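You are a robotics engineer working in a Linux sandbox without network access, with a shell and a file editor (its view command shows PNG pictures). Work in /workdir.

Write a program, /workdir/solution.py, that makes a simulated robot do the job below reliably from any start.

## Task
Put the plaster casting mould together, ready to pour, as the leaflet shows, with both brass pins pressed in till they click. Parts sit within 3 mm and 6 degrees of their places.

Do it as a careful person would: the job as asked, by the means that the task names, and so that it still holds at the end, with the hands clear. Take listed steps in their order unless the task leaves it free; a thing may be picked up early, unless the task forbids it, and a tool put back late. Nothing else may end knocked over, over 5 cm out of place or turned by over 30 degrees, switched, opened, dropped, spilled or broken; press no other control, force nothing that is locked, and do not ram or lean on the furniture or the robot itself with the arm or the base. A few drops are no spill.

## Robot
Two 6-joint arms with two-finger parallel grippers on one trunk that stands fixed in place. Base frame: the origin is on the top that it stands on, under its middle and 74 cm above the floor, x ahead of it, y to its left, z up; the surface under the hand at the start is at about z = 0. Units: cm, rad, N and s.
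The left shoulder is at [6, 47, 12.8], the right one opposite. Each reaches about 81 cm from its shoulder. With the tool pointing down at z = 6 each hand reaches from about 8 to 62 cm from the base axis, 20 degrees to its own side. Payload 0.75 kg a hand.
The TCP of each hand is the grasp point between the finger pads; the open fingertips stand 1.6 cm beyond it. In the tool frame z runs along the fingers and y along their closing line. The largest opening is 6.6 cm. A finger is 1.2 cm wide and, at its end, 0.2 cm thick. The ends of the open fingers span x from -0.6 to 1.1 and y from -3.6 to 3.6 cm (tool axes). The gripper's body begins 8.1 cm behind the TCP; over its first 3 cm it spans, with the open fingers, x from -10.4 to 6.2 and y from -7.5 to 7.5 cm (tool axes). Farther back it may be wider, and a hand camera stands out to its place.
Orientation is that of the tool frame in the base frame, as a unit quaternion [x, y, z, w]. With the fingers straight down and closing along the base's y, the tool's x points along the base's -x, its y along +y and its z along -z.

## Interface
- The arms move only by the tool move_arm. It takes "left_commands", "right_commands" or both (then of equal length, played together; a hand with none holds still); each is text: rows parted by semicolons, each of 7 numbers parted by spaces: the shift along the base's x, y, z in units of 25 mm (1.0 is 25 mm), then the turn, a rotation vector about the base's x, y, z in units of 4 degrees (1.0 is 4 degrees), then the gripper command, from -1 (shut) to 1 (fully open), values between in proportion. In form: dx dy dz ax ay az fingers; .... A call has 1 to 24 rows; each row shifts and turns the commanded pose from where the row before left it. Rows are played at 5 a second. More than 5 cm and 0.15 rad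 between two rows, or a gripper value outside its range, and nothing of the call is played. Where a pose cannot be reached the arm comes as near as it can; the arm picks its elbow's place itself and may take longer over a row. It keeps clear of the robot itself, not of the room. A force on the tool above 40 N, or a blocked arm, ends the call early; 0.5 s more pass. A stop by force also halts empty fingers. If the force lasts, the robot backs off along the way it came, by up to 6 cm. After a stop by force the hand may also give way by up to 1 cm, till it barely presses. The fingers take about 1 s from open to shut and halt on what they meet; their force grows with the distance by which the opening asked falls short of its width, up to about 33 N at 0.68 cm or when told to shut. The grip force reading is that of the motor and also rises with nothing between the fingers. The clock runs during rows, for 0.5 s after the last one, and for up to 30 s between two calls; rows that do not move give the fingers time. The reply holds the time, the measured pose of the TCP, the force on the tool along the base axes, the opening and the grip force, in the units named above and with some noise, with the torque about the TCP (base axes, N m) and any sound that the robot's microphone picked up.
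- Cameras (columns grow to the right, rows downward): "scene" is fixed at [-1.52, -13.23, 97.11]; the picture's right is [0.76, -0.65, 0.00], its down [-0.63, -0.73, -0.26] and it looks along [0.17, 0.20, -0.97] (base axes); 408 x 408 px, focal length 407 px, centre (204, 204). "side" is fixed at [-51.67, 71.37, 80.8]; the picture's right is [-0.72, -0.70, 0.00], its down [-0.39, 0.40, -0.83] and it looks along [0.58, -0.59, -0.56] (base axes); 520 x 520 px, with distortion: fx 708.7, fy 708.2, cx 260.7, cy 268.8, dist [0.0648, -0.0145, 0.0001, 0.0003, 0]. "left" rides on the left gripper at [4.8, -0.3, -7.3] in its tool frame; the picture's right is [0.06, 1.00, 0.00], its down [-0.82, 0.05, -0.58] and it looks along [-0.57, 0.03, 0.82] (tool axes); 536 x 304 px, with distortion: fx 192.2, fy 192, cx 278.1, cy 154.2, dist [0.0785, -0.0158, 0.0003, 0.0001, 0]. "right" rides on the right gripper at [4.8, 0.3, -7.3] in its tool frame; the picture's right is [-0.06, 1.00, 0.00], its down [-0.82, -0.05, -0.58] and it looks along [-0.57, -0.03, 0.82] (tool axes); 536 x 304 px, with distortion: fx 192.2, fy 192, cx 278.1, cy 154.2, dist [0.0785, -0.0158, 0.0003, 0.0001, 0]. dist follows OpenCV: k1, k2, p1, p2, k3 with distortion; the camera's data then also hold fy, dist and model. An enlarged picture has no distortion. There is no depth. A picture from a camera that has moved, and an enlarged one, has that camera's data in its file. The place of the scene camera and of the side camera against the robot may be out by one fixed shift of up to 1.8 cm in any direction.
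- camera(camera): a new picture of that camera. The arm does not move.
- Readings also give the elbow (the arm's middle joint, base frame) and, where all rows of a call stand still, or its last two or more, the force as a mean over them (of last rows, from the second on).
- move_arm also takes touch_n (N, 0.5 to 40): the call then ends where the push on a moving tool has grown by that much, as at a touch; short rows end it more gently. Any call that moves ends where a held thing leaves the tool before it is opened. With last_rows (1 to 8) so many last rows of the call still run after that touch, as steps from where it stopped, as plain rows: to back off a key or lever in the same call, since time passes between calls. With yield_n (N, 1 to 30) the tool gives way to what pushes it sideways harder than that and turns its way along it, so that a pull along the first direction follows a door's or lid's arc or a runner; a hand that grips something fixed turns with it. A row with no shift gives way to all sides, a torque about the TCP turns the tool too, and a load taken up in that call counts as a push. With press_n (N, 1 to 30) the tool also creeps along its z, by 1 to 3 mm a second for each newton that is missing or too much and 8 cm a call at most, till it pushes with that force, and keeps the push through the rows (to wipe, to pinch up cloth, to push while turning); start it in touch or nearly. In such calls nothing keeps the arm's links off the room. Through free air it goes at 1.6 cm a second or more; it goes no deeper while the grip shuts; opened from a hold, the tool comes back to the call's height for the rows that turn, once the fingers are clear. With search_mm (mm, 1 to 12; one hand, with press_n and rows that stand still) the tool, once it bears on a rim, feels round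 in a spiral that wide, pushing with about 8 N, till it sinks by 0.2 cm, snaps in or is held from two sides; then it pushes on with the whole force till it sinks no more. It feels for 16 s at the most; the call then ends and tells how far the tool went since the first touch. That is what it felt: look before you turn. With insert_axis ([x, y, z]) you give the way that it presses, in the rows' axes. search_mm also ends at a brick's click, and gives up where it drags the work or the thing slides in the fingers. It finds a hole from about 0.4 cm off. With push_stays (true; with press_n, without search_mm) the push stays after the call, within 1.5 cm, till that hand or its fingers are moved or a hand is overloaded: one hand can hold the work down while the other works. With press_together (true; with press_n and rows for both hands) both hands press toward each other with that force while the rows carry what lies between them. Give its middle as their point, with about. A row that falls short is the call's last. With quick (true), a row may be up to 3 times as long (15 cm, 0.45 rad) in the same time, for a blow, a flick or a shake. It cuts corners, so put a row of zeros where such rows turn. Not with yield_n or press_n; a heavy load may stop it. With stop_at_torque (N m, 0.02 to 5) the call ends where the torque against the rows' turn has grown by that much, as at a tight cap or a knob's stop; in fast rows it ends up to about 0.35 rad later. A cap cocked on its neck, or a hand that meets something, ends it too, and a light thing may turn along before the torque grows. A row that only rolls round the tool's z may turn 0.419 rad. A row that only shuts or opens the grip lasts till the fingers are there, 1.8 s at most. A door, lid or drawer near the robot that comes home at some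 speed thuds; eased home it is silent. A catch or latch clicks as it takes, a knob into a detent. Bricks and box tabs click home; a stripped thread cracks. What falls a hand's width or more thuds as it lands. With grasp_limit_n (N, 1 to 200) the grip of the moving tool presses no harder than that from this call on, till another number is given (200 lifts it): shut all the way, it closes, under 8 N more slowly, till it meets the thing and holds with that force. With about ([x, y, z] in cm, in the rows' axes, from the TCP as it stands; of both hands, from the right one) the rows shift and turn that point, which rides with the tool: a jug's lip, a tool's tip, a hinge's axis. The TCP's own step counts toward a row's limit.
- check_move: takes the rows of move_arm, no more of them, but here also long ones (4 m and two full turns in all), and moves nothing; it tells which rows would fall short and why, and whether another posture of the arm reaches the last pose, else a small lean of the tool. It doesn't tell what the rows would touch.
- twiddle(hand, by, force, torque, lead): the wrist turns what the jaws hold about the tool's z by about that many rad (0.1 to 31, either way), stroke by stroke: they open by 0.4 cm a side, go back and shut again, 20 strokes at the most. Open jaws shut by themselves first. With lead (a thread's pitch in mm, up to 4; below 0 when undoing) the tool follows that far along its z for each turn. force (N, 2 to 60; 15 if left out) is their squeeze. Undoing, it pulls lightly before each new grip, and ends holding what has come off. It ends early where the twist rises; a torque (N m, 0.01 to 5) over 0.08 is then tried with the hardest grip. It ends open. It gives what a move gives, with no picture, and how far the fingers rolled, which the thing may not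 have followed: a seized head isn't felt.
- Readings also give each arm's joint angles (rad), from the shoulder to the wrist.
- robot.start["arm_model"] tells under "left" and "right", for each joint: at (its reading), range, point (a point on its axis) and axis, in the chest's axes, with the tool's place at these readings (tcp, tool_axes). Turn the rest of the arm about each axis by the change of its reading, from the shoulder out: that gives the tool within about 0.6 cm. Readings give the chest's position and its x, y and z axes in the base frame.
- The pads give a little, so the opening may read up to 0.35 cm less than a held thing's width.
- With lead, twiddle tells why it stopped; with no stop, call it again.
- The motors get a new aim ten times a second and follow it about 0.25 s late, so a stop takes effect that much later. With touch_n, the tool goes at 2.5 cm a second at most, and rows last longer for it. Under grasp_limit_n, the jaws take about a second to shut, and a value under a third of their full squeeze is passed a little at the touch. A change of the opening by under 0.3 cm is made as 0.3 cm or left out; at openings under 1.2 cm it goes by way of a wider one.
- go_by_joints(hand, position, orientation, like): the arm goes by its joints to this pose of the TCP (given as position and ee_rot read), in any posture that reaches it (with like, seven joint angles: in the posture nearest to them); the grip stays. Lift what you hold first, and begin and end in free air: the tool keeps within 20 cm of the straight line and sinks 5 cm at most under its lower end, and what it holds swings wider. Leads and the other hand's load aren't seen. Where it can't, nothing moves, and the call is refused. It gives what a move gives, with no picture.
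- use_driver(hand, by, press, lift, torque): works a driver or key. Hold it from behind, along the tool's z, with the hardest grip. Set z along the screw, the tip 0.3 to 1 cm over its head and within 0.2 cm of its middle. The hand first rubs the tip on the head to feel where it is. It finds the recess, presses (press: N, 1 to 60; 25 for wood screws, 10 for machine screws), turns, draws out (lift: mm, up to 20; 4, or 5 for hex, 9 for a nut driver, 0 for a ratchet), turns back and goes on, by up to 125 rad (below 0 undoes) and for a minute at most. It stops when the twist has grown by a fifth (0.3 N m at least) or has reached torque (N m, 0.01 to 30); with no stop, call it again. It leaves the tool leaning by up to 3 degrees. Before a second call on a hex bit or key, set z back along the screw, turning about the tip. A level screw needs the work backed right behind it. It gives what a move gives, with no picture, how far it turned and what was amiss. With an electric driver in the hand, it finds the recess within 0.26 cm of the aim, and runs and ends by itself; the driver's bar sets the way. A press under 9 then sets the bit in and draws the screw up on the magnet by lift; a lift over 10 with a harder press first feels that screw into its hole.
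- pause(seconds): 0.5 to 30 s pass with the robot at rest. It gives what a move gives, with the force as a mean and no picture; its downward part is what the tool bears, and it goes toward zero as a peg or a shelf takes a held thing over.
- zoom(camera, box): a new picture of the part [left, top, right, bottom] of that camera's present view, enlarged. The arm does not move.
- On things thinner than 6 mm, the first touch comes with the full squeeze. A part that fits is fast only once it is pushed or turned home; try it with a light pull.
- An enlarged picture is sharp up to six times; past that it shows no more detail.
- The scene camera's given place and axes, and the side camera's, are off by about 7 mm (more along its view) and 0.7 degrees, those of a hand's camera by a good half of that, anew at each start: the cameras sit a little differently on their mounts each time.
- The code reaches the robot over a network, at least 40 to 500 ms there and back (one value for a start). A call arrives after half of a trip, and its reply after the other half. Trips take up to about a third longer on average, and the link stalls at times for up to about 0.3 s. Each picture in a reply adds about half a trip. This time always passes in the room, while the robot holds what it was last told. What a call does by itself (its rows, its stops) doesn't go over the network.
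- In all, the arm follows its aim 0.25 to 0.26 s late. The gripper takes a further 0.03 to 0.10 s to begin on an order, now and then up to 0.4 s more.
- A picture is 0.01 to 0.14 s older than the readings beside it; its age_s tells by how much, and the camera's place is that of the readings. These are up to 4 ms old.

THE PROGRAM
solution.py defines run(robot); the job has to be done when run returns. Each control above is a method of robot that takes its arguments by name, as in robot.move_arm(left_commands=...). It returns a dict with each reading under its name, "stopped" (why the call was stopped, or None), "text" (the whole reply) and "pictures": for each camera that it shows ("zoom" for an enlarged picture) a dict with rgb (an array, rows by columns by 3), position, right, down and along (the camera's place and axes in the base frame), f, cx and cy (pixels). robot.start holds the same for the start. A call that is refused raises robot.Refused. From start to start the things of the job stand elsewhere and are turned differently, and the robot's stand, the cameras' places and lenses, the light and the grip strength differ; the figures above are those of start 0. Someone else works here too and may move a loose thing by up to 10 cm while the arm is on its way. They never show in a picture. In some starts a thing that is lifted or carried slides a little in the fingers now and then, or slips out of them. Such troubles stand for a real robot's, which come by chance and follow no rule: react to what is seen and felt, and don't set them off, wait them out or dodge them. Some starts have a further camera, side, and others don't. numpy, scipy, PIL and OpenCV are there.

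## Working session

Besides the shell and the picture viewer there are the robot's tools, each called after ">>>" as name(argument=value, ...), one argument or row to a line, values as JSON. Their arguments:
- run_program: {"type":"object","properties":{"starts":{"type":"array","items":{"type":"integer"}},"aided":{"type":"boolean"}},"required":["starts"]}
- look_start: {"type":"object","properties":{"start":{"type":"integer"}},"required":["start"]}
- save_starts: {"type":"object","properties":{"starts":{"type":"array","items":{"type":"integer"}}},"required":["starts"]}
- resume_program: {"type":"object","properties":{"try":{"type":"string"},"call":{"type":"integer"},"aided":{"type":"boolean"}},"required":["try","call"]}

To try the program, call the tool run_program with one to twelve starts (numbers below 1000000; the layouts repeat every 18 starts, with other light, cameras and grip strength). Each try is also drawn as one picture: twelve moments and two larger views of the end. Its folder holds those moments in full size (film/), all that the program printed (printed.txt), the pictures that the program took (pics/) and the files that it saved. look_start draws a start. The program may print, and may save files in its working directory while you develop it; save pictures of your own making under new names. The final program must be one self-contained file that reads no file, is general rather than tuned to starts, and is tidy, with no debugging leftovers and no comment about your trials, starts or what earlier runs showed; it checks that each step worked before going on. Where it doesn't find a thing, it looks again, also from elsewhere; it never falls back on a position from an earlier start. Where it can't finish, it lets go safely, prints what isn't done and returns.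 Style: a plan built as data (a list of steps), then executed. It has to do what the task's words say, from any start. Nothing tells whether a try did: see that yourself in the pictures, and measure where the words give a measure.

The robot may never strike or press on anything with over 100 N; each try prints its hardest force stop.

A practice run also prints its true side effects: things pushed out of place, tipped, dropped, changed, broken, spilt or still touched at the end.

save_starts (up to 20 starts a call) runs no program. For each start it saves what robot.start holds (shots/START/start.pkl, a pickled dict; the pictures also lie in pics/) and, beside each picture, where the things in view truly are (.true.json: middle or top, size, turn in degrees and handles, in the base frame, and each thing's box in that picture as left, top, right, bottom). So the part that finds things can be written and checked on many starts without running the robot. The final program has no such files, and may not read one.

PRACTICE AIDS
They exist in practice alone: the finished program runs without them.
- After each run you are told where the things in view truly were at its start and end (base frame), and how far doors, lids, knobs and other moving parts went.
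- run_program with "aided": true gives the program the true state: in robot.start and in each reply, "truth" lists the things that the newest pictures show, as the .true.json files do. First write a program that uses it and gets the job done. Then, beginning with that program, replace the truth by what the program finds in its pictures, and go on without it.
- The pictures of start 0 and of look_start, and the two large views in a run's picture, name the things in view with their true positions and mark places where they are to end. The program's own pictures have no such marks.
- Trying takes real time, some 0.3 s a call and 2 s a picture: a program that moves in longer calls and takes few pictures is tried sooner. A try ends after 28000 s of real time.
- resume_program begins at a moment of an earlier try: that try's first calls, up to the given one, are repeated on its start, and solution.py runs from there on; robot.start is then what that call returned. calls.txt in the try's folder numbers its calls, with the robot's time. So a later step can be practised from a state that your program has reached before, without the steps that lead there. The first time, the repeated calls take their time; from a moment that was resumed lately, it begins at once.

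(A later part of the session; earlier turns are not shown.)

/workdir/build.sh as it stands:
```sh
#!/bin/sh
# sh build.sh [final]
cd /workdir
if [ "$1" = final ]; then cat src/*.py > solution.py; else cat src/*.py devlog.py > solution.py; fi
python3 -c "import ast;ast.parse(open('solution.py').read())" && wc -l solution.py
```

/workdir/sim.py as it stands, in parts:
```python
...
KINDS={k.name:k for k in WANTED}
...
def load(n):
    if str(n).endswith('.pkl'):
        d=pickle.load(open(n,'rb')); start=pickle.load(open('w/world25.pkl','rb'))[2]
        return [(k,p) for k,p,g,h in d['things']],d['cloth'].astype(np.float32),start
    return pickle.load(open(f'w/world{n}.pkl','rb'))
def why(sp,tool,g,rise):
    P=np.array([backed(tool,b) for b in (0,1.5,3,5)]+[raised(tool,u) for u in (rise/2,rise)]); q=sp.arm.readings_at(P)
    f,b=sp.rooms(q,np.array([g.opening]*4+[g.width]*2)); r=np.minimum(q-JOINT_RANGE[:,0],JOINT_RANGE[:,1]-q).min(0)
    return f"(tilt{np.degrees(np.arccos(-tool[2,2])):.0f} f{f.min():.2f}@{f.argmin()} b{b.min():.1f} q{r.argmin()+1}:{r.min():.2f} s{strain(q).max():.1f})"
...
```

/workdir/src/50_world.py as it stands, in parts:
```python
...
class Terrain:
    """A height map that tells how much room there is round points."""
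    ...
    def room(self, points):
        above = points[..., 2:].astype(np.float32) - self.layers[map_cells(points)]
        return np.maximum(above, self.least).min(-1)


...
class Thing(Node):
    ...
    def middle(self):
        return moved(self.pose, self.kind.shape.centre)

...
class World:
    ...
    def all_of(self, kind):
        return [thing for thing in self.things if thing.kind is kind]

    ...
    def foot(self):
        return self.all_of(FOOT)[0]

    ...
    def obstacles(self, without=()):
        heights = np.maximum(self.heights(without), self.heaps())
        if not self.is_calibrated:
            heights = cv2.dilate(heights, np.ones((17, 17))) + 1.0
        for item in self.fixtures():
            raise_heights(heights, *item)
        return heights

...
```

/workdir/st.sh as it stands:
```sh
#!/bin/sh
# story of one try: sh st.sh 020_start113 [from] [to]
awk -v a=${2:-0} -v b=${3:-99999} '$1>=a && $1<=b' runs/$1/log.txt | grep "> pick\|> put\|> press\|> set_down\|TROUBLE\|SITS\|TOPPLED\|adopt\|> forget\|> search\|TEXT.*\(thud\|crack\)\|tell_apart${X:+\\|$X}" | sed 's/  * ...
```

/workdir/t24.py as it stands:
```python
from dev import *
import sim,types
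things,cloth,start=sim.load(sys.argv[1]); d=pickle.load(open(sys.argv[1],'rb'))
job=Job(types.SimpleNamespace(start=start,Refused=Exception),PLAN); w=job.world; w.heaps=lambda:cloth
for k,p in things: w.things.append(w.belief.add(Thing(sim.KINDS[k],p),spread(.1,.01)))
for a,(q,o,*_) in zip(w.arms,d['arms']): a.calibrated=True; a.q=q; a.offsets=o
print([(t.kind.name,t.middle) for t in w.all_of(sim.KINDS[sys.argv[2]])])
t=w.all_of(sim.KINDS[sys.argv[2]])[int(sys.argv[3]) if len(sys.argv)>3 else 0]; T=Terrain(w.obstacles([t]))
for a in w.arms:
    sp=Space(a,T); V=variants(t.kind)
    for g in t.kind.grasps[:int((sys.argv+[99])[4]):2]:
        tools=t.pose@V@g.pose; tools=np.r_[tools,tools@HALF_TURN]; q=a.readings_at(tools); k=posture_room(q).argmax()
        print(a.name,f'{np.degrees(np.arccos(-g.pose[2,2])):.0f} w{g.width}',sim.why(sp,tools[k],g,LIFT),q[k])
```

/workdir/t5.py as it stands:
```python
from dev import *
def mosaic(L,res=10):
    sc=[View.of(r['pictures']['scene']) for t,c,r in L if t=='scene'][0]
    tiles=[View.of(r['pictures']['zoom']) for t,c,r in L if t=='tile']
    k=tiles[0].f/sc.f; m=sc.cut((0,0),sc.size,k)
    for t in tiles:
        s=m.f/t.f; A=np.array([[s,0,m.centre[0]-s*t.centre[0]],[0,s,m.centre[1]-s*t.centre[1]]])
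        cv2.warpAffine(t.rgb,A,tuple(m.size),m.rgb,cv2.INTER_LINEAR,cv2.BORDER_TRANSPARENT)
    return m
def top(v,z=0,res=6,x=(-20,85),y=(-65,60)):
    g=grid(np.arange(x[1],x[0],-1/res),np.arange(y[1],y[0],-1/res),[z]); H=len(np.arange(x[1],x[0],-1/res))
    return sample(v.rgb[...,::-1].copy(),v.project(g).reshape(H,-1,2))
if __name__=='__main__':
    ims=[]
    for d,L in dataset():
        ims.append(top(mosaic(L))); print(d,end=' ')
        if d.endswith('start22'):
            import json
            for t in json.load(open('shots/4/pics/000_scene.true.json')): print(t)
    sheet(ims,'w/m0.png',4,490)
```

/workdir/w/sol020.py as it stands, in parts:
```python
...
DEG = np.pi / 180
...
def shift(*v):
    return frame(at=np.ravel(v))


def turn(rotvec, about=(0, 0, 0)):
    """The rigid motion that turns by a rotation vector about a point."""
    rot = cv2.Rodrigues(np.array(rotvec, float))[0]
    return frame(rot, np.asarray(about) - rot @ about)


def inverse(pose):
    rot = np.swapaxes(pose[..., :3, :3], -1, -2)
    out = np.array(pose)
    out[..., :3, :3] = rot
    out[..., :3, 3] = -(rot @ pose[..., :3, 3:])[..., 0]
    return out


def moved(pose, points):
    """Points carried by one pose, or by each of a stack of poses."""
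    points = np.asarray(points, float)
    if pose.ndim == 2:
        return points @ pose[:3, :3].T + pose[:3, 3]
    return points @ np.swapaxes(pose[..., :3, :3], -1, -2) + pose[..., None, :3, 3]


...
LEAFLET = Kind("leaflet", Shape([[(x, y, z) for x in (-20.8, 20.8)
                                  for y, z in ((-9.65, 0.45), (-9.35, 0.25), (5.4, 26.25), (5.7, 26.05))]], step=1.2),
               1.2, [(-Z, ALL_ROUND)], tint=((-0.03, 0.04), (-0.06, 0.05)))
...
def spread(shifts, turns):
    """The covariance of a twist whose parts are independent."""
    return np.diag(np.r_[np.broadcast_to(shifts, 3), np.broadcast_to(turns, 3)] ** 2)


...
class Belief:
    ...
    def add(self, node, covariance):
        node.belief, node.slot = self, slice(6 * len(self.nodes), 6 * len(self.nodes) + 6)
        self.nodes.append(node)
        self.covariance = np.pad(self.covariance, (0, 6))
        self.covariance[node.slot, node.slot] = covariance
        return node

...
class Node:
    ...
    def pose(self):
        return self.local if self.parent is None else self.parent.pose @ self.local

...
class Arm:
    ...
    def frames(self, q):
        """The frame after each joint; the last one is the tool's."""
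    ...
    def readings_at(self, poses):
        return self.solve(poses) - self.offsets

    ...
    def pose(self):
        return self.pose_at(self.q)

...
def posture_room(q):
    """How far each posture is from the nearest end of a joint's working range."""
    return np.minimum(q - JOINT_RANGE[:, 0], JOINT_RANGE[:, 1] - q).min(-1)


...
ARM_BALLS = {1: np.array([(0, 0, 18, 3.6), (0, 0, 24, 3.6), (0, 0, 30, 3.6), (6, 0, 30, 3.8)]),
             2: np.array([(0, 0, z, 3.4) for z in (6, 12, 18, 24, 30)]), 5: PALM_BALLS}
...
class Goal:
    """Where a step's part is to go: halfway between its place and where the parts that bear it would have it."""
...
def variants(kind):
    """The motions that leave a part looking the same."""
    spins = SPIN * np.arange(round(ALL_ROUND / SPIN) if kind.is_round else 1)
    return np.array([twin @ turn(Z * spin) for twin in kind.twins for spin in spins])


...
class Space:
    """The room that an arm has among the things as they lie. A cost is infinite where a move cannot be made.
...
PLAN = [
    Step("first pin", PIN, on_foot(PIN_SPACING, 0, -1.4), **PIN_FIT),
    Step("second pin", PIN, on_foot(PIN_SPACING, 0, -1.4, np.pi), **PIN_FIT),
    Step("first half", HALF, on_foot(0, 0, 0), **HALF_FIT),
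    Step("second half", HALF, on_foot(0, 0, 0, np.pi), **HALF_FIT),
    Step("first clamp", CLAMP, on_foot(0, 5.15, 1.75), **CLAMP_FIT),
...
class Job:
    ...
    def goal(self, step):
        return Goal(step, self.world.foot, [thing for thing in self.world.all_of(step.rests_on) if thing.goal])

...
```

```bash
cd /workdir && sh build.sh && sh st.sh 020_start123 330 && python3 t24.py runs/020_start123/world0435.pkl half 0 99 | cut -c1-130; python3 t24.py runs/020_start123/world0435.pkl half 1 99 | cut -c1-130 | head -60; ls runs/020_start123 | grep -v "^o0"
```

```text
2453 solution.py
332 SITS second pin [-0.6 -0.4 0.3] 0.1deg TRUE [-0. -1. -0.] t178
332 (half@[59.9 -41.5 6.3] cost 11.8 right lean 50 w5.2 stop P([47.5 -24.3 1.1]
347 > set_down right 2 poses
357 (half@[44.4 -22.6 6.2] cost 5.8 right lean 40 w2.6 )
374 > put right G([55.29 -9.03 3.95])
435 SITS first half [-0.2 -1.1 0.2] 0.3deg TRUE [0. -1. -0.] t0
435 TROUBLE no way was found to bring the second half
442 TROUBLE no way was found to bring the second half
447 TROUBLE no way was found to bring the second half
452 TROUBLE no way was found to bring the second half
457 TROUBLE no way was found to bring the second half
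462 TROUBLE no way was found to bring the second half
467 TROUBLE no way was found to bring the second half
[('half', array([55.56, -5.58,  9.07])), ('half', array([57.42, 16.25,  6.32]))]
right 80 w5.2 (tilt80 f3.51@0 b-2.0 q2:0.35 s0.0) [ 0.36  0.8   1.25  1.64  1.11 -2.03]
right 70 w5.2 (tilt70 f4.53@0 b-1.5 q2:0.40 s0.0) [ 0.38  0.75  1.2   1.41  1.04 -1.84]
right 60 w5.2 (tilt60 f4.61@0 b-1.5 q2:0.41 s0.0) [ 0.41  0.74  1.12  1.16  1.02 -1.62]
right 50 w5.2 (tilt50 f4.56@0 b-1.5 q2:0.40 s0.1) [ 0.44  0.75  0.99  0.9   1.07 -1.39]
right 40 w5.2 (tilt40 f4.53@0 b-1.5 q3:0.17 s0.6) [ 0.48  0.8   0.82  0.67  1.19 -1.18]
right 30 w5.2 (tilt30 f4.53@0 b-3.5 q3:-0.31 sinf) [ 0.53  0.92  0.52  0.47  1.39 -1.01]
right 20 w5.2 (tilt20 f4.13@0 b-3.7 q3:-0.31 sinf) [ 0.58  1.07  0.19  0.32  1.65 -0.9 ]
right 10 w5.2 (tilt10 f3.54@0 b-3.5 q3:-0.31 sinf) [ 0.62  1.07  0.19  0.17  1.76 -0.87]
right 0 w5.2 (tilt0 f2.89@0 b-3.0 q3:-0.31 sinf) [ 0.67  1.07  0.19  0.04  1.86 -0.86]
right 10 w5.2 (tilt10 f2.28@0 b-3.0 q3:-0.31 sinf) [ 0.71  1.09  0.19 -0.1   1.96 -0.87]
right 20 w5.2 (tilt20 f2.12@0 b-3.0 q3:-0.31 sinf) [ 0.75  1.11  0.19 -0.24  2.06 -0.89]
right 30 w5.2 (tilt30 f3.12@0 b-3.4 q3:-0.31 sinf) [ 0.78  1.14  0.19 -0.38  2.15 -0.92]
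right 40 w5.2 (tilt40 f3.12@0 b-3.7 q3:-0.31 sinf) [ 0.81  1.18  0.19 -0.54  2.24 -0.98]
right 50 w5.2 (tilt50 f3.65@0 b-4.9 q3:-0.31 sinf) [ 0.83  1.21  0.19 -0.7   2.31 -1.05]
right 60 w5.2 (tilt60 f3.13@0 b-5.9 q3:-0.31 sinf) [ 0.85  1.26  0.19 -0.88  2.38 -1.15]
right 70 w5.2 (tilt70 f3.17@0 b-7.0 q5:-0.35 sinf) [ 0.86  1.3   0.19 -1.08  2.43 -1.27]
right 80 w5.2 (tilt80 f4.12@0 b-8.1 q5:-0.38 sinf) [ 0.86  1.35  0.19 -1.29  2.46 -1.41]
right 0 w2.6 (tilt0 f3.83@0 b-3.0 q3:-0.31 sinf) [0.68 1.06 0.19 0.04 1.88 0.72]
right 20 w2.6 (tilt20 f5.06@0 b-3.0 q3:-0.31 sinf) [ 0.76  0.91  0.47 -0.22  1.5   0.79]
right 40 w2.6 (tilt40 f5.02@0 b1.8 q1:0.42 s0.0) [ 0.85  0.66  1.06 -0.59  1.02  1.11]
right 60 w2.6 (tilt60 f5.07@0 b2.0 q1:0.32 s0.0) [ 0.92  0.61  1.34 -1.16  0.87  1.64]
right 90 w2.6 (tilt90 f4.12@0 b-1.9 q1:0.25 s0.0) [ 0.98  0.74  1.49 -1.89  1.14  2.3 ]
right 0 w2.6 (tilt0 f2.99@0 b-3.2 q3:-0.31 sinf) [0.64 1.07 0.19 0.04 1.86 0.68]
right 20 w2.6 (tilt20 f4.12@0 b-5.5 q3:-0.31 sinf) [0.57 1.11 0.19 0.27 2.1  0.71]
right 40 w2.6 (tilt40 f4.36@0 b-9.4 q3:-0.31 sinf) [0.53 1.18 0.19 0.53 2.31 0.81]
right 60 w2.6 (tilt60 f4.59@0 b-9.5 q5:-0.39 sinf) [0.49 1.26 0.19 0.87 2.48 1.01]
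right 90 w2.6 (tilt90 f4.03@2 b-10.7 q5:-0.51 sinf) [0.48 1.39 0.19 1.59 2.6  1.54]
left 80 w5.2 (tilt80 f5.62@0 b1.3 q5:-0.43 sinf) [ 0.98  1.34  0.2  -1.28  2.52  1.75]
left 70 w5.2 (tilt70 f5.62@0 b1.8 q5:-0.39 sinf) [ 0.97  1.3   0.2  -1.05  2.48  1.91]
left 60 w5.2 (tilt60 f5.62@0 b2.1 q5:-0.34 sinf) [ 0.96  1.26  0.2  -0.84  2.42  2.04]
left 50 w5.2 (tilt50 f5.62@0 b3.2 q3:-0.30 sinf) [ 0.94  1.22  0.2  -0.66  2.35  2.14]
left 40 w5.2 (tilt40 f5.62@0 b3.8 q3:-0.30 sinf) [ 0.92  1.19  0.2  -0.5   2.26  2.23]
left 30 w5.2 (tilt30 f4.80@0 b4.3 q3:-0.30 sinf) [ 0.9   1.16  0.2  -0.35  2.17  2.28]
left 20 w5.2 (tilt20 f4.12@0 b4.7 q3:-0.30 sinf) [ 0.87  1.14  0.2  -0.22  2.06  2.32]
left 10 w5.2 (tilt10 f3.12@0 b5.0 q3:-0.30 sinf) [ 0.84  1.12  0.2  -0.09  1.95  2.34]
left 0 w5.2 (tilt0 f3.28@0 b5.2 q3:-0.30 sinf) [0.81 1.11 0.2  0.04 1.84 2.35]
left 10 w5.2 (tilt10 f3.81@0 b4.8 q3:-0.30 sinf) [0.77 1.1  0.2  0.17 1.72 2.34]
left 20 w5.2 (tilt20 f3.12@0 b3.3 q3:-0.30 sinf) [0.74 1.11 0.2  0.3  1.6  2.32]
left 30 w5.2 (tilt30 f2.58@0 b1.7 q3:-0.30 sinf) [0.7  1.12 0.2  0.44 1.49 2.27]
left 40 w5.2 (tilt40 f3.27@0 b-0.2 q3:-0.30 sinf) [0.66 1.14 0.2  0.6  1.37 2.21]
left 50 w5.2 (tilt50 f3.86@0 b-1.0 q3:-0.30 sinf) [0.63 1.18 0.2  0.76 1.26 2.12]
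left 60 w5.2 (tilt60 f4.31@0 b-1.9 q3:-0.30 sinf) [0.61 1.22 0.2  0.95 1.17 2.01]
left 70 w5.2 (tilt70 f3.92@0 b-2.2 q3:-0.30 sinf) [0.59 1.28 0.2  1.16 1.09 1.87]
left 80 w5.2 (tilt80 f3.12@0 b-3.4 q3:-0.30 sinf) [0.57 1.33 0.2  1.39 1.04 1.71]
left 0 w2.6 (tilt0 f4.01@0 b5.3 q3:-0.30 sinf) [0.83 1.1  0.2  0.04 1.85 0.8 ]
left 20 w2.6 (tilt20 f4.94@0 b5.4 q3:-0.30 sinf) [ 0.91  1.09  0.2  -0.23  1.62  0.83]
left 40 w2.6 (tilt40 f4.04@0 b4.3 q3:-0.30 sinf) [ 0.99  1.13  0.2  -0.52  1.4   0.93]
left 60 w2.6 (tilt60 f4.77@0 b2.0 q3:-0.30 sinf) [ 1.05  1.21  0.2  -0.88  1.21  1.12]
left 90 w2.6 (tilt90 f4.12@0 b-1.9 q2:-0.09 s18.2) [ 1.09  1.24  0.46 -1.6   1.08  1.72]
left 0 w2.6 (tilt0 f3.48@0 b4.0 q3:-0.30 sinf) [0.8  1.11 0.2  0.04 1.84 0.76]
left 20 w2.6 (tilt20 f2.81@0 b2.1 q3:-0.30 sinf) [0.73 1.14 0.2  0.3  2.06 0.79]
left 40 w2.6 (tilt40 f4.01@0 b-0.3 q3:-0.30 sinf) [0.69 1.19 0.2  0.58 2.26 0.89]
left 60 w2.6 (tilt60 f5.26@0 b0.5 q5:-0.34 sinf) [0.65 1.26 0.2  0.92 2.42 1.08]
left 90 w2.6 (tilt90 f5.55@0 b-3.1 q5:-0.44 sinf) [0.64 1.38 0.2  1.6  2.53 1.54]
[('half', array([55.56, -5.58,  9.07])), ('half', array([57.42, 16.25,  6.32]))]
right 80 w5.2 (tilt80 f4.12@0 b-10.0 q3:-0.29 sinf) [ 0.99  1.3   0.33 -1.26  0.41  1.34]
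right 70 w5.2 (tilt70 f4.12@0 b-9.9 q3:-0.31 sinf) [ 0.98  1.32  0.19 -0.72  0.55  0.81]
right 60 w5.2 (tilt60 f4.12@0 b-8.9 q3:-0.31 sinf) [ 0.97  1.27  0.19 -0.48  0.72  0.59]
right 50 w5.2 (tilt50 f4.12@0 b-8.0 q3:-0.31 sinf) [ 0.96  1.22  0.19 -0.33  0.9   0.47]
right 40 w5.2 (tilt40 f4.12@0 b-7.0 q3:-0.31 sinf) [ 0.94  1.19  0.19 -0.22  1.09  0.4 ]
right 30 w5.2 (tilt30 f3.12@0 b-6.6 q3:-0.31 sinf) [ 0.93  1.17  0.19 -0.14  1.27  0.35]
right 20 w5.2 (tilt20 f1.66@0 b-6.0 q3:-0.31 sinf) [ 0.91  1.16  0.19 -0.08  1.44  0.32]
right 10 w5.2 (tilt10 f1.12@0 b-5.6 q3:-0.31 sinf) [ 0.9   1.16  0.19 -0.02  1.61  0.3 ]
right 0 w5.2 (tilt0 f0.37@0 b-5.3 q3:-0.31 sinf) [0.88 1.16 0.19 0.04 1.77 0.3 ]
right 10 w5.2 (tilt10 f1.12@0 b-5.3 q3:-0.31 sinf) [0.87 1.18 0.19 0.09 1.92 0.3 ]
right 20 w5.2 (tilt20 f0.94@0 b-4.9 q3:-0.31 sinf) [0.86 1.2  0.19 0.15 2.07 0.31]
right 30 w5.2 (tilt30 f1.32@0 b-4.9 q3:-0.31 sinf) [0.85 1.22 0.19 0.21 2.21 0.33]
right 40 w5.2 (tilt40 f2.12@0 b-5.1 q3:-0.31 sinf) [0.84 1.25 0.19 0.28 2.35 0.37]
right 50 w5.2 (tilt50 f1.43@0 b-5.3 q5:-0.40 sinf) [0.83 1.28 0.19 0.37 2.48 0.42]
right 60 w5.2 (tilt60 f0.88@0 b-5.7 q5:-0.53 sinf) [0.83 1.31 0.19 0.49 2.61 0.51]
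right 70 w5.2 (tilt70 f0.62@0 b-6.0 q5:-0.64 sinf) [0.82 1.34 0.19 0.67 2.73 0.67]
right 80 w5.2 (tilt80 f0.62@0 b-6.8 q5:-0.73 sinf) [0.82 1.38 0.19 0.96 2.83 0.93]
right 0 w2.6 (tilt0 f0.74@0 b-5.6 q3:-0.31 sinf) [0.9  1.16 0.19 0.04 1.77 1.89]
right 20 w2.6 (tilt20 f0.57@0 b-4.3 q3:-0.31 sinf) [ 0.99  1.18  0.19 -0.3   1.88  1.88]
right 40 w2.6 (tilt40 f1.62@0 b-6.8 q3:-0.31 sinf) [ 1.06  1.22  0.19 -0.64  1.97  1.84]
right 60 w2.6 (tilt60 f3.12@0 b-11.4 q3:-0.31 sinf) [ 1.1   1.29  0.19 -0.98  2.05  1.77]
right 90 w2.6 (tilt90 f4.01@0 b-17.3 q3:-0.31 sinf) [ 1.13  1.41  0.19 -1.51  2.11  1.6 ]
right 0 w2.6 (tilt0 f0.91@0 b-4.4 q3:-0.31 sinf) [0.86 1.16 0.19 0.04 1.77 1.84]
right 20 w2.6 (tilt20 f1.42@0 b-3.3 q3:-0.31 sinf) [0.77 1.17 0.19 0.38 1.69 1.81]
right 40 w2.6 (tilt40 f2.12@3 b-5.8 q3:-0.31 sinf) [0.69 1.21 0.19 0.73 1.61 1.75]
right 60 w2.6 (tilt60 f1.62@3 b-11.2 q3:-0.31 sinf) [0.63 1.29 0.19 1.08 1.56 1.66]
right 90 w2.6 (tilt90 f1.35@3 b-15.5 q3:-0.31 sinf) [0.59 1.43 0.19 1.61 1.54 1.51]
left 80 w5.2 (tilt80 f4.12@0 b2.7 q2:0.24 s0.0) [ 0.9   0.91  1.12 -1.4   1.45  2.01]
left 70 w5.2 (tilt70 f4.12@0 b4.0 q2:0.30 s0.0) [ 0.88  0.85  1.11 -1.23  1.38  1.91]
left 60 w5.2 (tilt60 f4.54@0 b4.2 q2:0.34 s0.0) [ 0.86  0.81  1.07 -1.05  1.33  1.78]
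left 50 w5.2 (tilt50 f4.72@0 b4.8 q2:0.36 s0.0) [ 0.82  0.79  1.01 -0.86  1.32  1.65]
left 40 w5.2 (tilt40 f4.88@0 b4.8 q3:0.33 s0.2) [ 0.77  0.79  0.93 -0.67  1.34  1.51]
left 30 w5.2 (tilt30 f5.05@0 b4.5 q3:0.18 s0.6) [ 0.72  0.81  0.82 -0.48  1.4   1.38]
left 20 w5.2 (tilt20 f5.22@0 b3.1 q3:-0.07 s13.8) [ 0.66  0.87  0.66 -0.3   1.51  1.26]
left 10 w5.2 (tilt10 f5.37@0 b5.9 q3:-0.30 sinf) [ 0.6   1.    0.38 -0.13  1.7   1.17]
left 0 w5.2 (tilt0 f5.62@0 b5.4 q3:-0.30 sinf) [0.54 1.09 0.2  0.04 1.86 1.14]
left 10 w5.2 (tilt10 f5.62@0 b5.1 q3:-0.30 sinf) [0.49 1.1  0.2  0.2  1.92 1.14]
left 20 w5.2 (tilt20 f6.27@0 b4.4 q3:-0.30 sinf) [0.44 1.12 0.2  0.37 1.98 1.15]
left 30 w5.2 (tilt30 f6.08@0 b3.5 q3:-0.30 sinf) [0.4  1.15 0.2  0.53 2.04 1.16]
left 40 w5.2 (tilt40 f6.05@0 b2.5 q3:-0.30 sinf) [0.36 1.19 0.2  0.69 2.1  1.19]
left 50 w5.2 (tilt50 f5.62@0 b1.2 q3:-0.30 sinf) [0.33 1.23 0.2  0.86 2.15 1.23]
left 60 w5.2 (tilt60 f5.62@0 b-0.2 q3:-0.30 sinf) [0.3  1.28 0.2  1.03 2.19 1.28]
left 70 w5.2 (tilt70 f4.12@3 b-1.7 q3:-0.30 sinf) [0.29 1.33 0.2  1.2  2.22 1.35]
left 80 w5.2 (tilt80 f4.12@1 b-3.2 q3:-0.30 sinf) [0.28 1.38 0.2  1.38 2.25 1.41]
left 0 w2.6 (tilt0 f7.87@0 b6.1 q3:-0.30 sinf) [ 0.54  0.98  0.39  0.04  1.78 -0.43]
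left 20 w2.6 (tilt20 f7.74@0 b7.2 q3:0.55 s0.0) [ 0.49  0.58  1.16  0.21  1.1  -0.54]
left 40 w2.6 (tilt40 f7.69@0 b6.5 q5:0.36 s0.0) [ 0.42  0.43  1.54  0.63  0.64 -0.94]
left 60 w2.6 (tilt60 f6.53@3 b2.7 q5:0.23 s0.3) [ 0.36  0.4   1.8   1.64  0.51 -1.95]
left 90 w2.6 (tilt90 f4.12@3 b-6.0 q4:0.51 s0.0) [0.32 0.59 1.93 2.44 1.09 0.39]
left 0 w2.6 (tilt0 f7.04@0 b5.4 q3:-0.30 sinf) [ 0.57  1.09  0.2   0.04  1.86 -0.4 ]
left 20 w2.6 (tilt20 f5.62@0 b4.7 q3:-0.30 sinf) [ 0.61  1.13  0.2  -0.1   2.14 -0.42]
left 40 w2.6 (tilt40 f5.33@0 b3.4 q5:-0.32 sinf) [ 0.64  1.2   0.2  -0.27  2.39 -0.49]
left 60 w2.6 (tilt60 f4.12@0 b2.0 q5:-0.55 sinf) [ 0.66  1.28  0.2  -0.51  2.62 -0.66]
left 90 w2.6 (tilt90 f4.12@0 b-3.0 q5:-0.74 sinf) [ 0.67  1.42  0.2  -1.39  2.85 -1.43]
calls.txt
film
film.png
log.txt
pics
printed.txt
rec.pkl
solution.py
world0043.pkl
world0435.pkl
world0442.pkl
world0447.pkl
world0452.pkl
world0457.pkl
world0462.pkl
world0467.pkl
```

```bash
cd /workdir && cat > t34.py <<'E'
from dev import *
import sim,types
things,cloth,start=sim.load(sys.argv[1]); d=pickle.load(open(sys.argv[1],'rb'))
job=Job(types.SimpleNamespace(start=start,Refused=Exception),PLAN); w=job.world; w.heaps=lambda:cloth
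for k,p in things: w.things.append(w.belief.add(Thing(sim.KINDS[k],p),spread(.1,.01)))
for a,(q,o,*_) in zip(w.arms,d['arms']): a.calibrated=True; a.q=q; a.offsets=o; print(a.name,o)
print([(t.kind.name,t.middle.round(1).tolist()) for t in w.things], 'foot x',w.foot.pose[:3,0])
step=PLAN[int(sys.argv[2])]; goal=Goal(step,w.foot,[]); kind=step.kind
loose=[t for t in w.all_of(kind) if np.linalg.norm(t.middle-w.foot.middle)>12]
T=Terrain(w.obstacles(loose))
for a in w.arms:
    sp=Space(a,T); V=variants(kind)
    for g in kind.grasps:
        tools=goal.pose@V@g.pose; q=a.readings_at(tools); k=posture_room(q).argmax()
        if posture_room(q)[k]>-0.15: print(a.name,f'{np.degrees(np.arccos(-g.pose[2,2])):.0f} w{g.width}',sim.why(sp,tools[k],g,step.rise),q[k])
E
python3 t34.py runs/020_start123/world0435.pkl 3
```

```text
right [ 0.01 -0.    0.   -0.04  0.01  0.01]
left [ 0.02  0.01 -0.   -0.04 -0.    0.01]
[('foot', [55.3, -9.1, 2.6]), ('board', [51.2, -8.9, 1.8]), ('leaflet', [24.7, -20.7, 13.2]), ('funnel', [44.7, -34.5, 3.5]), ('half', [55.6, -5.6, 9.1]), ('half', [57.4, 16.3, 6.3]), ('collar', [61.8, 4.0, 2.7]), ('clamp', [49.5, -27.2, 3.2]), ('clamp', [54.4, -31.5, 3.2]), ('pin', [55.1, -14.5, 4.6]), ('pin', [55.5, -3.6, 4.6])] foot x [0.05 1.   0.  ]
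right 20 w5.2 (tilt20 f0.62@4 b-3.2 q3:-0.31 sinf) [0.52 0.89 0.54 0.33 1.5  2.15]
right 20 w5.2 (tilt20 f0.88@0 b-3.5 q3:-0.31 sinf) [ 0.53  0.93  0.45  0.32  1.54 -0.97]
right 30 w5.2 (tilt30 f0.62@4 b-1.5 q3:0.15 s0.7) [0.47 0.76 0.83 0.5  1.28 2.02]
right 30 w5.2 (tilt30 f0.62@4 b-1.5 q3:0.09 s1.0) [ 0.48  0.78  0.79  0.5   1.3  -1.1 ]
right 40 w5.2 (tilt40 f0.62@4 b-0.5 q3:0.39 s0.1) [0.43 0.7  1.01 0.71 1.14 1.85]
right 40 w5.2 (tilt40 f0.62@4 b-0.5 q3:0.36 s0.1) [ 0.44  0.71  0.98  0.7   1.15 -1.27]
right 50 w5.2 (tilt50 f0.62@4 b-0.5 q2:0.47 s0.0) [0.38 0.68 1.14 0.94 1.06 1.64]
right 50 w5.2 (tilt50 f0.62@4 b-0.5 q2:0.47 s0.0) [ 0.39  0.68  1.12  0.94  1.07 -1.48]
right 60 w5.2 (tilt60 f0.70@4 b-0.5 q2:0.47 s0.0) [0.35 0.68 1.24 1.19 1.04 1.43]
right 60 w5.2 (tilt60 f0.70@4 b-0.5 q2:0.47 s0.0) [ 0.35  0.68  1.23  1.18  1.04 -1.69]
right 70 w5.2 (tilt70 f0.85@4 b-0.8 q2:0.44 s0.0) [0.32 0.71 1.31 1.43 1.08 1.22]
right 70 w5.2 (tilt70 f0.85@4 b-0.8 q2:0.45 s0.0) [ 0.33  0.7   1.3   1.42  1.08 -1.9 ]
right 80 w5.2 (tilt80 f0.62@4 b-1.7 q2:0.39 s0.0) [0.31 0.76 1.35 1.64 1.16 1.05]
right 80 w5.2 (tilt80 f0.62@4 b-1.5 q2:0.40 s0.0) [ 0.31  0.75  1.34  1.63  1.16 -2.08]
right 20 w2.6 (tilt20 f-2.22@0 b-0.4 q3:0.11 s0.9) [ 0.74  0.73  0.82 -0.22  1.33 -2.33]
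right 20 w2.6 (tilt20 f-2.22@0 b-0.6 q3:0.03 s2.2) [ 0.73  0.76  0.76 -0.21  1.36  0.8 ]
right 40 w2.6 (tilt40 f-1.96@0 b2.0 q1:0.44 s0.0) [ 0.83  0.57  1.24 -0.62  0.95 -1.99]
right 40 w2.6 (tilt40 f-1.96@0 b2.0 q1:0.45 s0.0) [ 0.82  0.57  1.21 -0.61  0.96  1.13]
right 60 w2.6 (tilt60 f-1.91@0 b1.7 q1:0.34 s0.0) [ 0.9   0.54  1.48 -1.22  0.83 -1.42]
right 60 w2.6 (tilt60 f-1.91@0 b2.0 q1:0.34 s0.0) [ 0.9   0.54  1.46 -1.2   0.83  1.7 ]
right 90 w2.6 (tilt90 f-2.13@0 b-2.5 q1:0.27 s0.0) [ 0.95  0.7   1.61 -1.94  1.15 -0.76]
right 90 w2.6 (tilt90 f-2.03@0 b-2.1 q1:0.27 s0.0) [ 0.95  0.68  1.61 -1.93  1.14  2.37]
```

View /workdir/runs/020_start123/film.png

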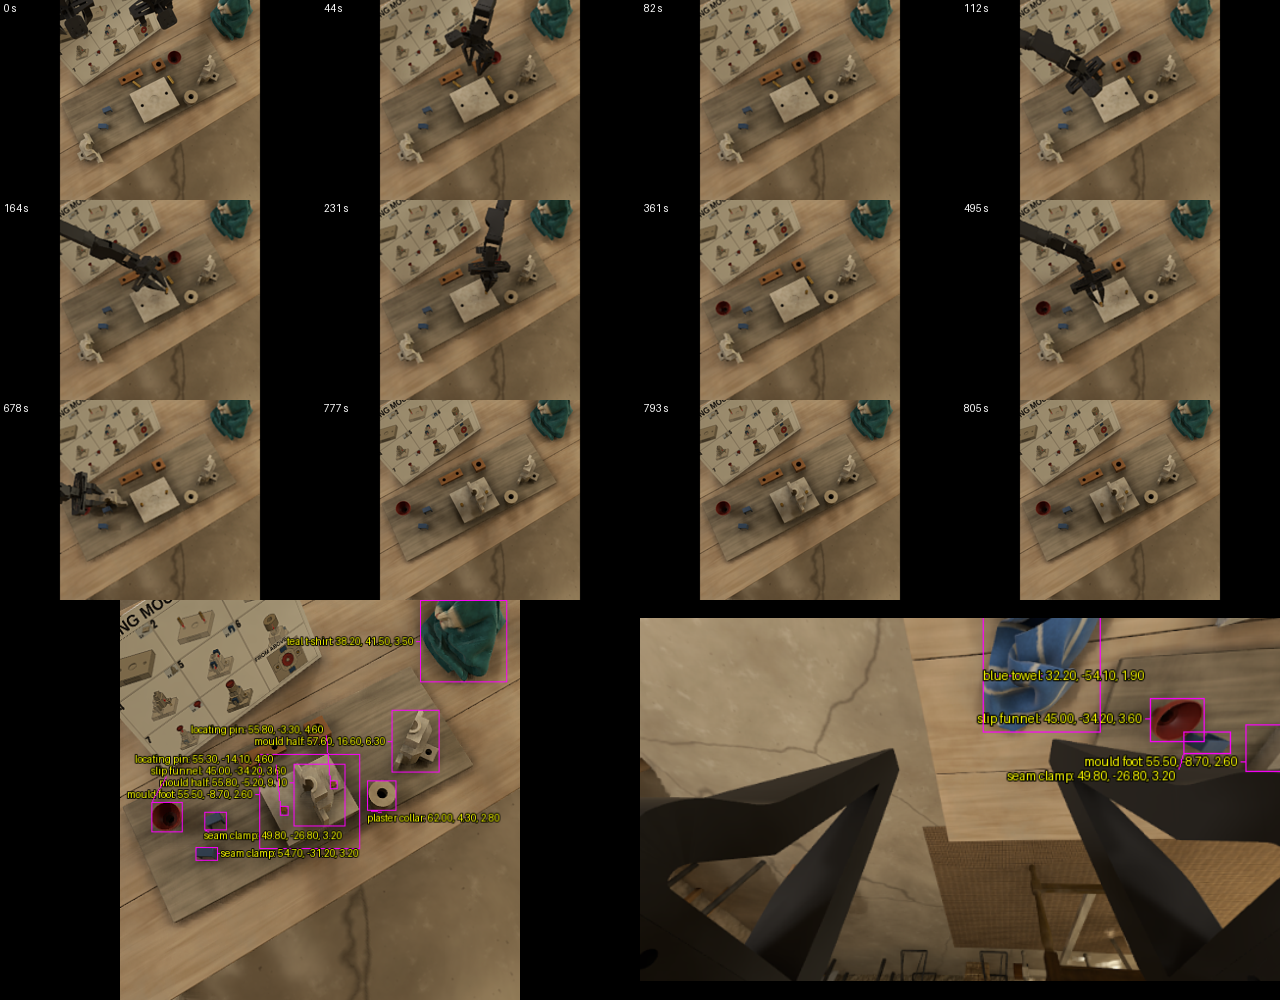

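```bash
cd /workdir && cat >> t34.py <<'E'
a=w.arms[0]
for g in kind.grasps:
    tools=goal.pose@variants(kind)@g.pose; q=a.readings_at(tools)[0]
    if posture_room(q)>0.1 and g.width>5:
        fr=a.frames(q+a.offsets)
        for k,balls in ARM_BALLS.items():
            P=moved(fr[k],balls[:,:3]); r=T.room(P)-balls[:,3]; i=r.argmin()
            if r[i]<2: print(f'{np.degrees(np.arccos(-g.pose[2,2])):.0f}',k,i,P[i],r[i],moved(inverse(w.all_of(LEAFLET)[0].pose),P[i]))
print(w.all_of(LEAFLET)[0].pose)
H=w.obstacles(loose); im=cv2.applyColorMap(np.clip(H*9,0,255).astype(np.uint8),cv2.COLORMAP_JET); cv2.imwrite('w/h.png',cv2.resize(im[::-1,::-1],None,fx=1.5,fy=1.5))
E
python3 t34.py runs/020_start123/world0435.pkl 3 | tail -22; grep -i leaflet runs/020_start123/calls.txt | head -3; python3 -c "
import pickle
r=pickle.load(open('runs/020_start123/rec.pkl','rb'))
T=r[0][2]['truth']; T=T['things'] if isinstance(T,dict) else T
for t in T: print({k:v for k,v in t.items() if k!='box'})
" | cut -c1-220
```

```text
right 60 w2.6 (tilt60 f-1.91@0 b2.0 q1:0.34 s0.0) [ 0.9   0.54  1.46 -1.2   0.83  1.7 ]
right 90 w2.6 (tilt90 f-2.13@0 b-2.5 q1:0.27 s0.0) [ 0.95  0.7   1.61 -1.94  1.15 -0.76]
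right 90 w2.6 (tilt90 f-2.03@0 b-2.1 q1:0.27 s0.0) [ 0.95  0.68  1.61 -1.93  1.14  2.37]
30 1 0 [ 17.01 -41.21  25.81] -1.475 [-19.08   8.73  25.93]
30 1 0 [ 17.15 -41.01  25.6 ] -1.475 [-18.9    8.56  25.73]
40 1 0 [ 16.53 -42.09  26.55] -0.4750000000000001 [-19.87   9.34  26.68]
40 1 0 [ 16.59 -41.95  26.45] -0.4750000000000001 [-19.74   9.26  26.58]
50 1 0 [ 16.41 -42.67  26.83] -0.4750000000000001 [-20.43   9.54  26.96]
50 1 0 [ 16.41 -42.59  26.81] -0.4750000000000001 [-20.34   9.53  26.94]
60 1 0 [ 16.61 -43.03  26.78] -0.4750000000000001 [-20.81   9.4   26.92]
60 5 12 [ 55.29 -26.1    9.64] 1.8291014671325683 [-10.11 -31.38   9.61]
60 1 0 [ 16.56 -42.98  26.82] -0.4750000000000001 [-20.75   9.45  26.95]
70 1 0 [ 17.1  -43.18  26.45] -0.8442646026611329 [-21.04   8.95  26.58]
70 5 11 [ 53.72 -25.42   7.  ] 0.5249999999999999 [ -9.2  -29.92   6.97]
70 1 0 [ 16.99 -43.17  26.53] -0.7630897521972657 [-21.01   9.05  26.66]
80 1 0 [ 17.8  -43.16  25.84] -1.475 [-21.12   8.25  25.97]
80 5 11 [ 53.77 -24.37   4.49] 0.5249999999999999 [ -8.17 -30.13   4.47]
80 1 0 [ 17.66 -43.17  25.97] -1.475 [-21.12   8.39  26.1 ]
[[ -0.16  -0.99  -0.    22.76]
 [  0.99  -0.16  -0.   -20.97]
 [  0.    -0.     1.    -0.07]
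 [  0.     0.     0.     1.  ]]
{'name': 'mould foot', 'centre': [55.5, -8.7, 2.6], 'size': [15.6, 13.2, 2.8], 'yaw': 87.0, 'tilt': 0, 'foot_top_z': [1.2, 4.0]}
{'name': 'mould half', 'centre': [57.6, 16.6, 6.3], 'size': [7.0, 12.3, 10.2], 'yaw': 34.0, 'tilt': 0, 'foot_top_z': [1.2, 11.4]}
{'name': 'seam clamp', 'centre': [49.8, -26.8, 3.2], 'size': [3.1, 1.8, 4.0], 'yaw': -97.0, 'tilt': 0, 'foot_top_z': [1.2, 5.2]}
{'name': 'mould half', 'centre': [60.2, -41.0, 6.3], 'size': [7.0, 12.3, 10.2], 'yaw': -90.0, 'tilt': 0, 'foot_top_z': [1.2, 11.4]}
{'name': 'seam clamp', 'centre': [54.7, -31.2, 3.2], 'size': [3.1, 1.8, 4.0], 'yaw': 58.0, 'tilt': 0, 'foot_top_z': [1.2, 5.2]}
{'name': 'plaster collar', 'centre': [62.0, 4.3, 2.8], 'size': [5.4, 5.4, 3.2], 'yaw': -127.0, 'tilt': 0, 'foot_top_z': [1.2, 4.4]}
{'name': 'slip funnel', 'centre': [44.8, 7.0, 3.6], 'size': [5.6, 5.3, 4.8], 'yaw': -162.0, 'tilt': 0, 'foot_top_z': [1.2, 6.0]}
{'name': 'locating pin', 'centre': [51.2, 1.6, 1.8], 'size': [1.2, 1.2, 4.0], 'yaw': -35.0, 'tilt': 90, 'foot_top_z': [1.2, 2.4]}
{'name': 'locating pin', 'centre': [45.8, -11.5, 1.8], 'size': [1.2, 1.2, 4.0], 'yaw': -44.0, 'tilt': 90, 'foot_top_z': [1.2, 2.4]}
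{'name': 'mould leaflet', 'centre': [21.8, -11.6, 13.3], 'size': [42.0, 19.3, 26.5], 'yaw': 99.0, 'tilt': 0, 'foot_top_z': [0.0, 26.5]}
{'name': 'mould ware board', 'centre': [51.5, -8.5, 1.9], 'size': [68.0, 26.0, 3.8], 'yaw': 87.0, 'tilt': 0, 'foot_top_z': [0.0, 3.8]}
{'name': 'teal t-shirt', 'centre': [38.2, 41.5, 3.5], 'corners': [[49.1, 34.6, 0.3], [37.2, 52.8, 1.0], [27.4, 47.4, 0.4], [36.0, 32.5, 1.2]], 'top_z': 12.9, 'own_corners': [[46.2, 40.9, 0.2], [38.3, 38.9, 0.1], [36.4, 5
{'name': 'blue towel', 'centre': [32.2, -54.1, 1.9], 'corners': [[43.9, -61.4, 0.5], [42.6, -51.0, 1.1], [21.6, -47.6, 0.2], [25.5, -62.5, 1.2]], 'top_z': 5.9, 'own_corners': [[26.6, -62.3, 0.1], [21.6, -47.6, 0.2], [31.
```

```bash
cd /workdir && cat > t35.py <<'E'
from dev import *
import glob,json
for d in sorted(glob.glob('runs/0[12]*_start*')):
    try: r=pickle.load(open(d+'/rec.pkl','rb'))
    except Exception: continue
    T=r[0][2].get('truth'); 
    if not T: continue
    T=T['things'] if isinstance(T,dict) else T
    T={t['name'].split()[-1]:t for t in T}
    ws=sorted(glob.glob(d+'/world*.pkl'))
    if not ws or 'leaflet' not in T or 'board' not in T: continue
    W=pickle.load(open(ws[0],'rb')); L=[p for k,p,*_ in W['things'] if k=='leaflet']
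    B=shift(*T['board']['centre'][:2],0)@turn(Z*T['board']['yaw']*DEG); P=shift(*T['leaflet']['centre'][:2],0)@turn(Z*T['leaflet']['yaw']*DEG)
    rel=inverse(B)@P
    print(d[5:],int(d.split('start')[1])%18,'rel',rel[:2,3].round(1),round(np.degrees(np.arctan2(rel[1,0],rel[0,0]))),'err',(inverse(P)@L[0])[:2,3].round(1) if L else None)
E
python3 t35.py | awk '{k=$2} !(k in s) || 1' | sort -k2,2n | cut -c1-90 | tail -70
```

```text
020_start109 1 rel [ 4.7 26.2] -1 err [0.5 0.8]
019_start3 3 rel [-5.2 30.6] 1 err [0.8 0.1]
020_start111 3 rel [-5.2 30.6] 1 err [0.9 0.4]
019_start4 4 rel [-5.9 30.2] 3 err [-0.7 -0.2]
019_start5 5 rel [ 0.2 28.8] 6 err [-0.4 -0.2]
020_start113 5 rel [ 0.2 28.8] 6 err [-0.3 -0.1]
020_start114 6 rel [ 5.3 28.9] 1 err [ 0.6 -0.3]
020_start115 7 rel [ 4.8 27.4] -6 err [-0.7  0.7]
020_start116 8 rel [ 3.7 27.8] -6 err [-11.2   0.9]
019_start9 9 rel [ 8.2 30.2] 2 err [-0.6  1. ]
020_start117 9 rel [ 8.2 30.2] 2 err [-2.2 -1.1]
019_start10 10 rel [-9.1 27.3] 0 err [0.4 0.3]
019_start11 11 rel [ 5.6 29.4] -1 err [-0.1  0.2]
020_start119 11 rel [ 5.6 29.4] -1 err [-0.   0.6]
019_start12 12 rel [10.1 27.2] -2 err [-0.3 -0.5]
020_start120 12 rel [10.1 27.2] -2 err [-0.4 -1.9]
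019_start13 13 rel [ 1.5 28.6] -2 err [ 0.1 -1.1]
020_start121 13 rel [ 1.5 28.6] -2 err [-0.3 -0.2]
019_start14 14 rel [ 7.4 26.4] 0 err [0.6 0.2]
019_start15 15 rel [-4.7 29.5] 12 err [-0.3  0.5]
020_start123 15 rel [-4.7 29.5] 12 err [-9.   0.6]
019_start16 16 rel [ 3.3 28.7] -3 err [-0.5  0.7]
020_start124 16 rel [ 3.3 28.7] -3 err [0.4 0.2]
019_start17 17 rel [-5.4 30.4] -1 err [-0.3 -2.1]
```

```bash
cd /workdir && cat t29.py; cat dev.py | head -60; cat t11.py
```

```text
"""Replay a try with the program that made it, up to call N; leaves `job`-level objects in S.  python3 t29.py sol run N"""
import sys,glob,pickle,os,cv2,numpy as np
def replay(sol,run_,N,patch=None):
    G={}
    src=open(sol).read().split("# ================================================================== practice logging")[0]
    exec(compile(src,'sol','exec'),G)
    class End(BaseException): pass
    class Refused(Exception): pass
    class R:
        def __init__(s,rec): s.rec,s.n,s.Refused=rec,0,Refused; s.start=s.get(0)
        def get(s,i):
            r=dict(s.rec[i][2]); r['pictures']={c:{**p,'rgb':cv2.imdecode(p['rgb'],1)} for c,p in r['pictures'].items()}; return r
        def __getattr__(s,name):
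            def call(**k):
                s.n+=1
                if s.n>N or s.n>=len(s.rec) or s.rec[s.n][0]!=name: raise End()
                return s.get(s.n)
            return call
    robot=R(pickle.load(open(glob.glob(f'runs/{run_}')[0]+'/rec.pkl','rb')))
    G['robot']=robot
    job=G['job']=G['Job'](robot,G['PLAN'])
    if patch: patch(G)
    try: job.carry_out()
    except End: pass
    return G
import glob,pickle,sys,os
for _f in sorted(glob.glob('/workdir/src/*.py')): exec(compile(open(_f).read(),_f,'exec'))
np.set_printoptions(precision=2,suppress=True,linewidth=200)
def draw(view,items,screens=(),col=(0,255,0),im=None,k=1):
    if im is None:
        im=np.ascontiguousarray(view.rgb[...,::-1]); im=np.clip(im*(150/np.percentile(im,90)),0,255).astype(np.uint8)
        if k!=1: im=cv2.resize(im,None,fx=k,fy=k,interpolation=cv2.INTER_CUBIC)
    if items:
        e=expected_edges(view,items,screens)
        for p in (e.pixels+.5)*k-.5: cv2.circle(im,(int(p[0]*16),int(p[1]*16)),10,col,-1,cv2.LINE_AA,4)
    return im
def sheet(ims,path,cols=4,size=400):
    out=[]
    for im in ims:
        s=size/max(im.shape[:2]); im=cv2.resize(im,None,fx=s,fy=s,interpolation=cv2.INTER_AREA if s<1 else cv2.INTER_CUBIC); out.append(im)
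    h=max(i.shape[0] for i in out); w=max(i.shape[1] for i in out)
    S=np.zeros((h*((len(out)+cols-1)//cols),w*cols,3),np.uint8)
    for k,im in enumerate(out): S[k//cols*h:k//cols*h+im.shape[0],k%cols*w:k%cols*w+im.shape[1]]=im
    cv2.imwrite(path,S)
def dataset():
    for d in sorted(glob.glob('/workdir/runs/00[78]_*')): yield d,pickle.load(open(d+'/log.pkl','rb'))
def align2d(view,items,cm=3.0,res=10):
    c=moved(items[0][1],items[0][0].centre); s=res/view.pixels_per_cm(c); v=view.cut((0,0),view.size,s); r=int(cm*res)
    maps=np.pad(heading_maps(v),((0,0),(r,r),(r,r))); e=expected_edges(v,items); e.pixels=e.pixels+r
    sc=slide(maps,e,r); i,j=np.unravel_index(sc.argmax(),sc.shape)
    return shift(view.pose[:3,:2]@np.array([j-r,i-r])/res),sc.max()
from dev import *
from t10 import truth,NAMES
from t5 import mosaic
import time,kin
class Mock:
    def __init__(s,n,L):
        s.L=L; s.start=dict([r for t,c,r in L if t=='park'][-1]); s.start['pictures']=dict(pickle.load(open(f'shots/{n%18}/start.pkl','rb'))['pictures']); s.start['pictures'].pop('side',None)
        for t,c,r in L:
            if t in('scene','side'): s.start['pictures'][t]=r['pictures'][t]
        if NOSIDE: s.start['pictures'].pop('side',None)
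        s.m=mosaic(L)
    def camera(s,camera): return {'pictures':s.start['pictures']}
    def zoom(s,camera,box):
        p=s.start['pictures'][camera]; W=p['rgb'].shape[1]; k=W/(box[2]-box[0]); o=View.of(p)
        v=View(np.zeros((W,W,3),np.uint8),o.pose,o.f*k,(np.array([p['cx'],p['cy']])-box[:2])*k-.5); v.paste(o)
        if camera=='scene': v.paste(s.m)
        for t,c,r in s.L:
            if isinstance(t,tuple) and t[0]==camera and k>3.2: v.paste(View.of(r['pictures']['zoom']))
        return {'pictures':{'zoom':dict(rgb=v.rgb,position=p['position'],right=p['right'],down=p['down'],along=p['along'],f=v.f,cx=v.centre[0]+.5,cy=v.centre[1]+.5)}}
NOSIDE='noside' in sys.argv
import dev
_id=dev.identify
def ident(views,kind,*a):
    r=_id(views,kind,*a); LOG.append(f'{kind.name[:2]}{r[0]*100:.0f}'); return r
dev.identify=ident
def report(w,n):
    T=truth(n); out=[]; o=np.array([t for t in T if t['name']=='mould foot'][0]['centre'])-w.foot.middle; o[2]=0
    for name,kind in NAMES.items():
        for t in T:
            if t['name']!=name: continue
            off={BOARD:(0,0,1.9),LEAFLET:(0,0,13.3)}.get(kind,kind.shape.centre)
            c=[(np.linalg.norm(moved(x.pose,off)+o-t['centre']),x) for x in w.all_of(kind)]
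            if not c: out.append(f'{kind.name}:MISSING'); continue
            e,x=min(c,key=lambda a:a[0]); tl=np.degrees(np.arccos(x.pose[2,2]))
            if kind is PIN: tl=min(tl,180-tl); tt=min(t['tilt'],180-t['tilt'])
            else: tt=t['tilt']
            if e>1.0 or abs(tl-tt)>6: out.append(f"{kind.name}:{e:.1f}cm tilt {tl:.0f}/{t['tilt']}")
    return out
if __name__=='__main__':
 ims=[]
 for d,L in dataset():
    n=int(d.split('start')[1])
    if len([a for a in sys.argv[1:] if a.isdigit()]) and str(n) not in sys.argv: continue
    LOG=[]; t0=time.time(); w=World(Mock(n,L),[]); cam=w.fixed[0]; m=cam.mosaic()
    for kind in WANTED: w.find(cam,m,kind)
    w.map_cloth(cam,m)
    print(n,len(w.fixed),f'{time.time()-t0:.0f}s',' '.join(LOG),report(w,n),flush=True)
    cv2.imwrite(f'w/det{n}.png',draw(cam.current(m),[t.item for t in w.things]))
    o=np.array([t for t in truth(n) if t['name']=='mould foot'][0]['centre'])-w.foot.middle; o[2]=0
    pickle.dump(([(t.kind.name,shift(o)@t.pose) for t in w.things],w.heaps(),w.arms[0].robot.start),open(f'w/world{n}.pkl','wb'))
```

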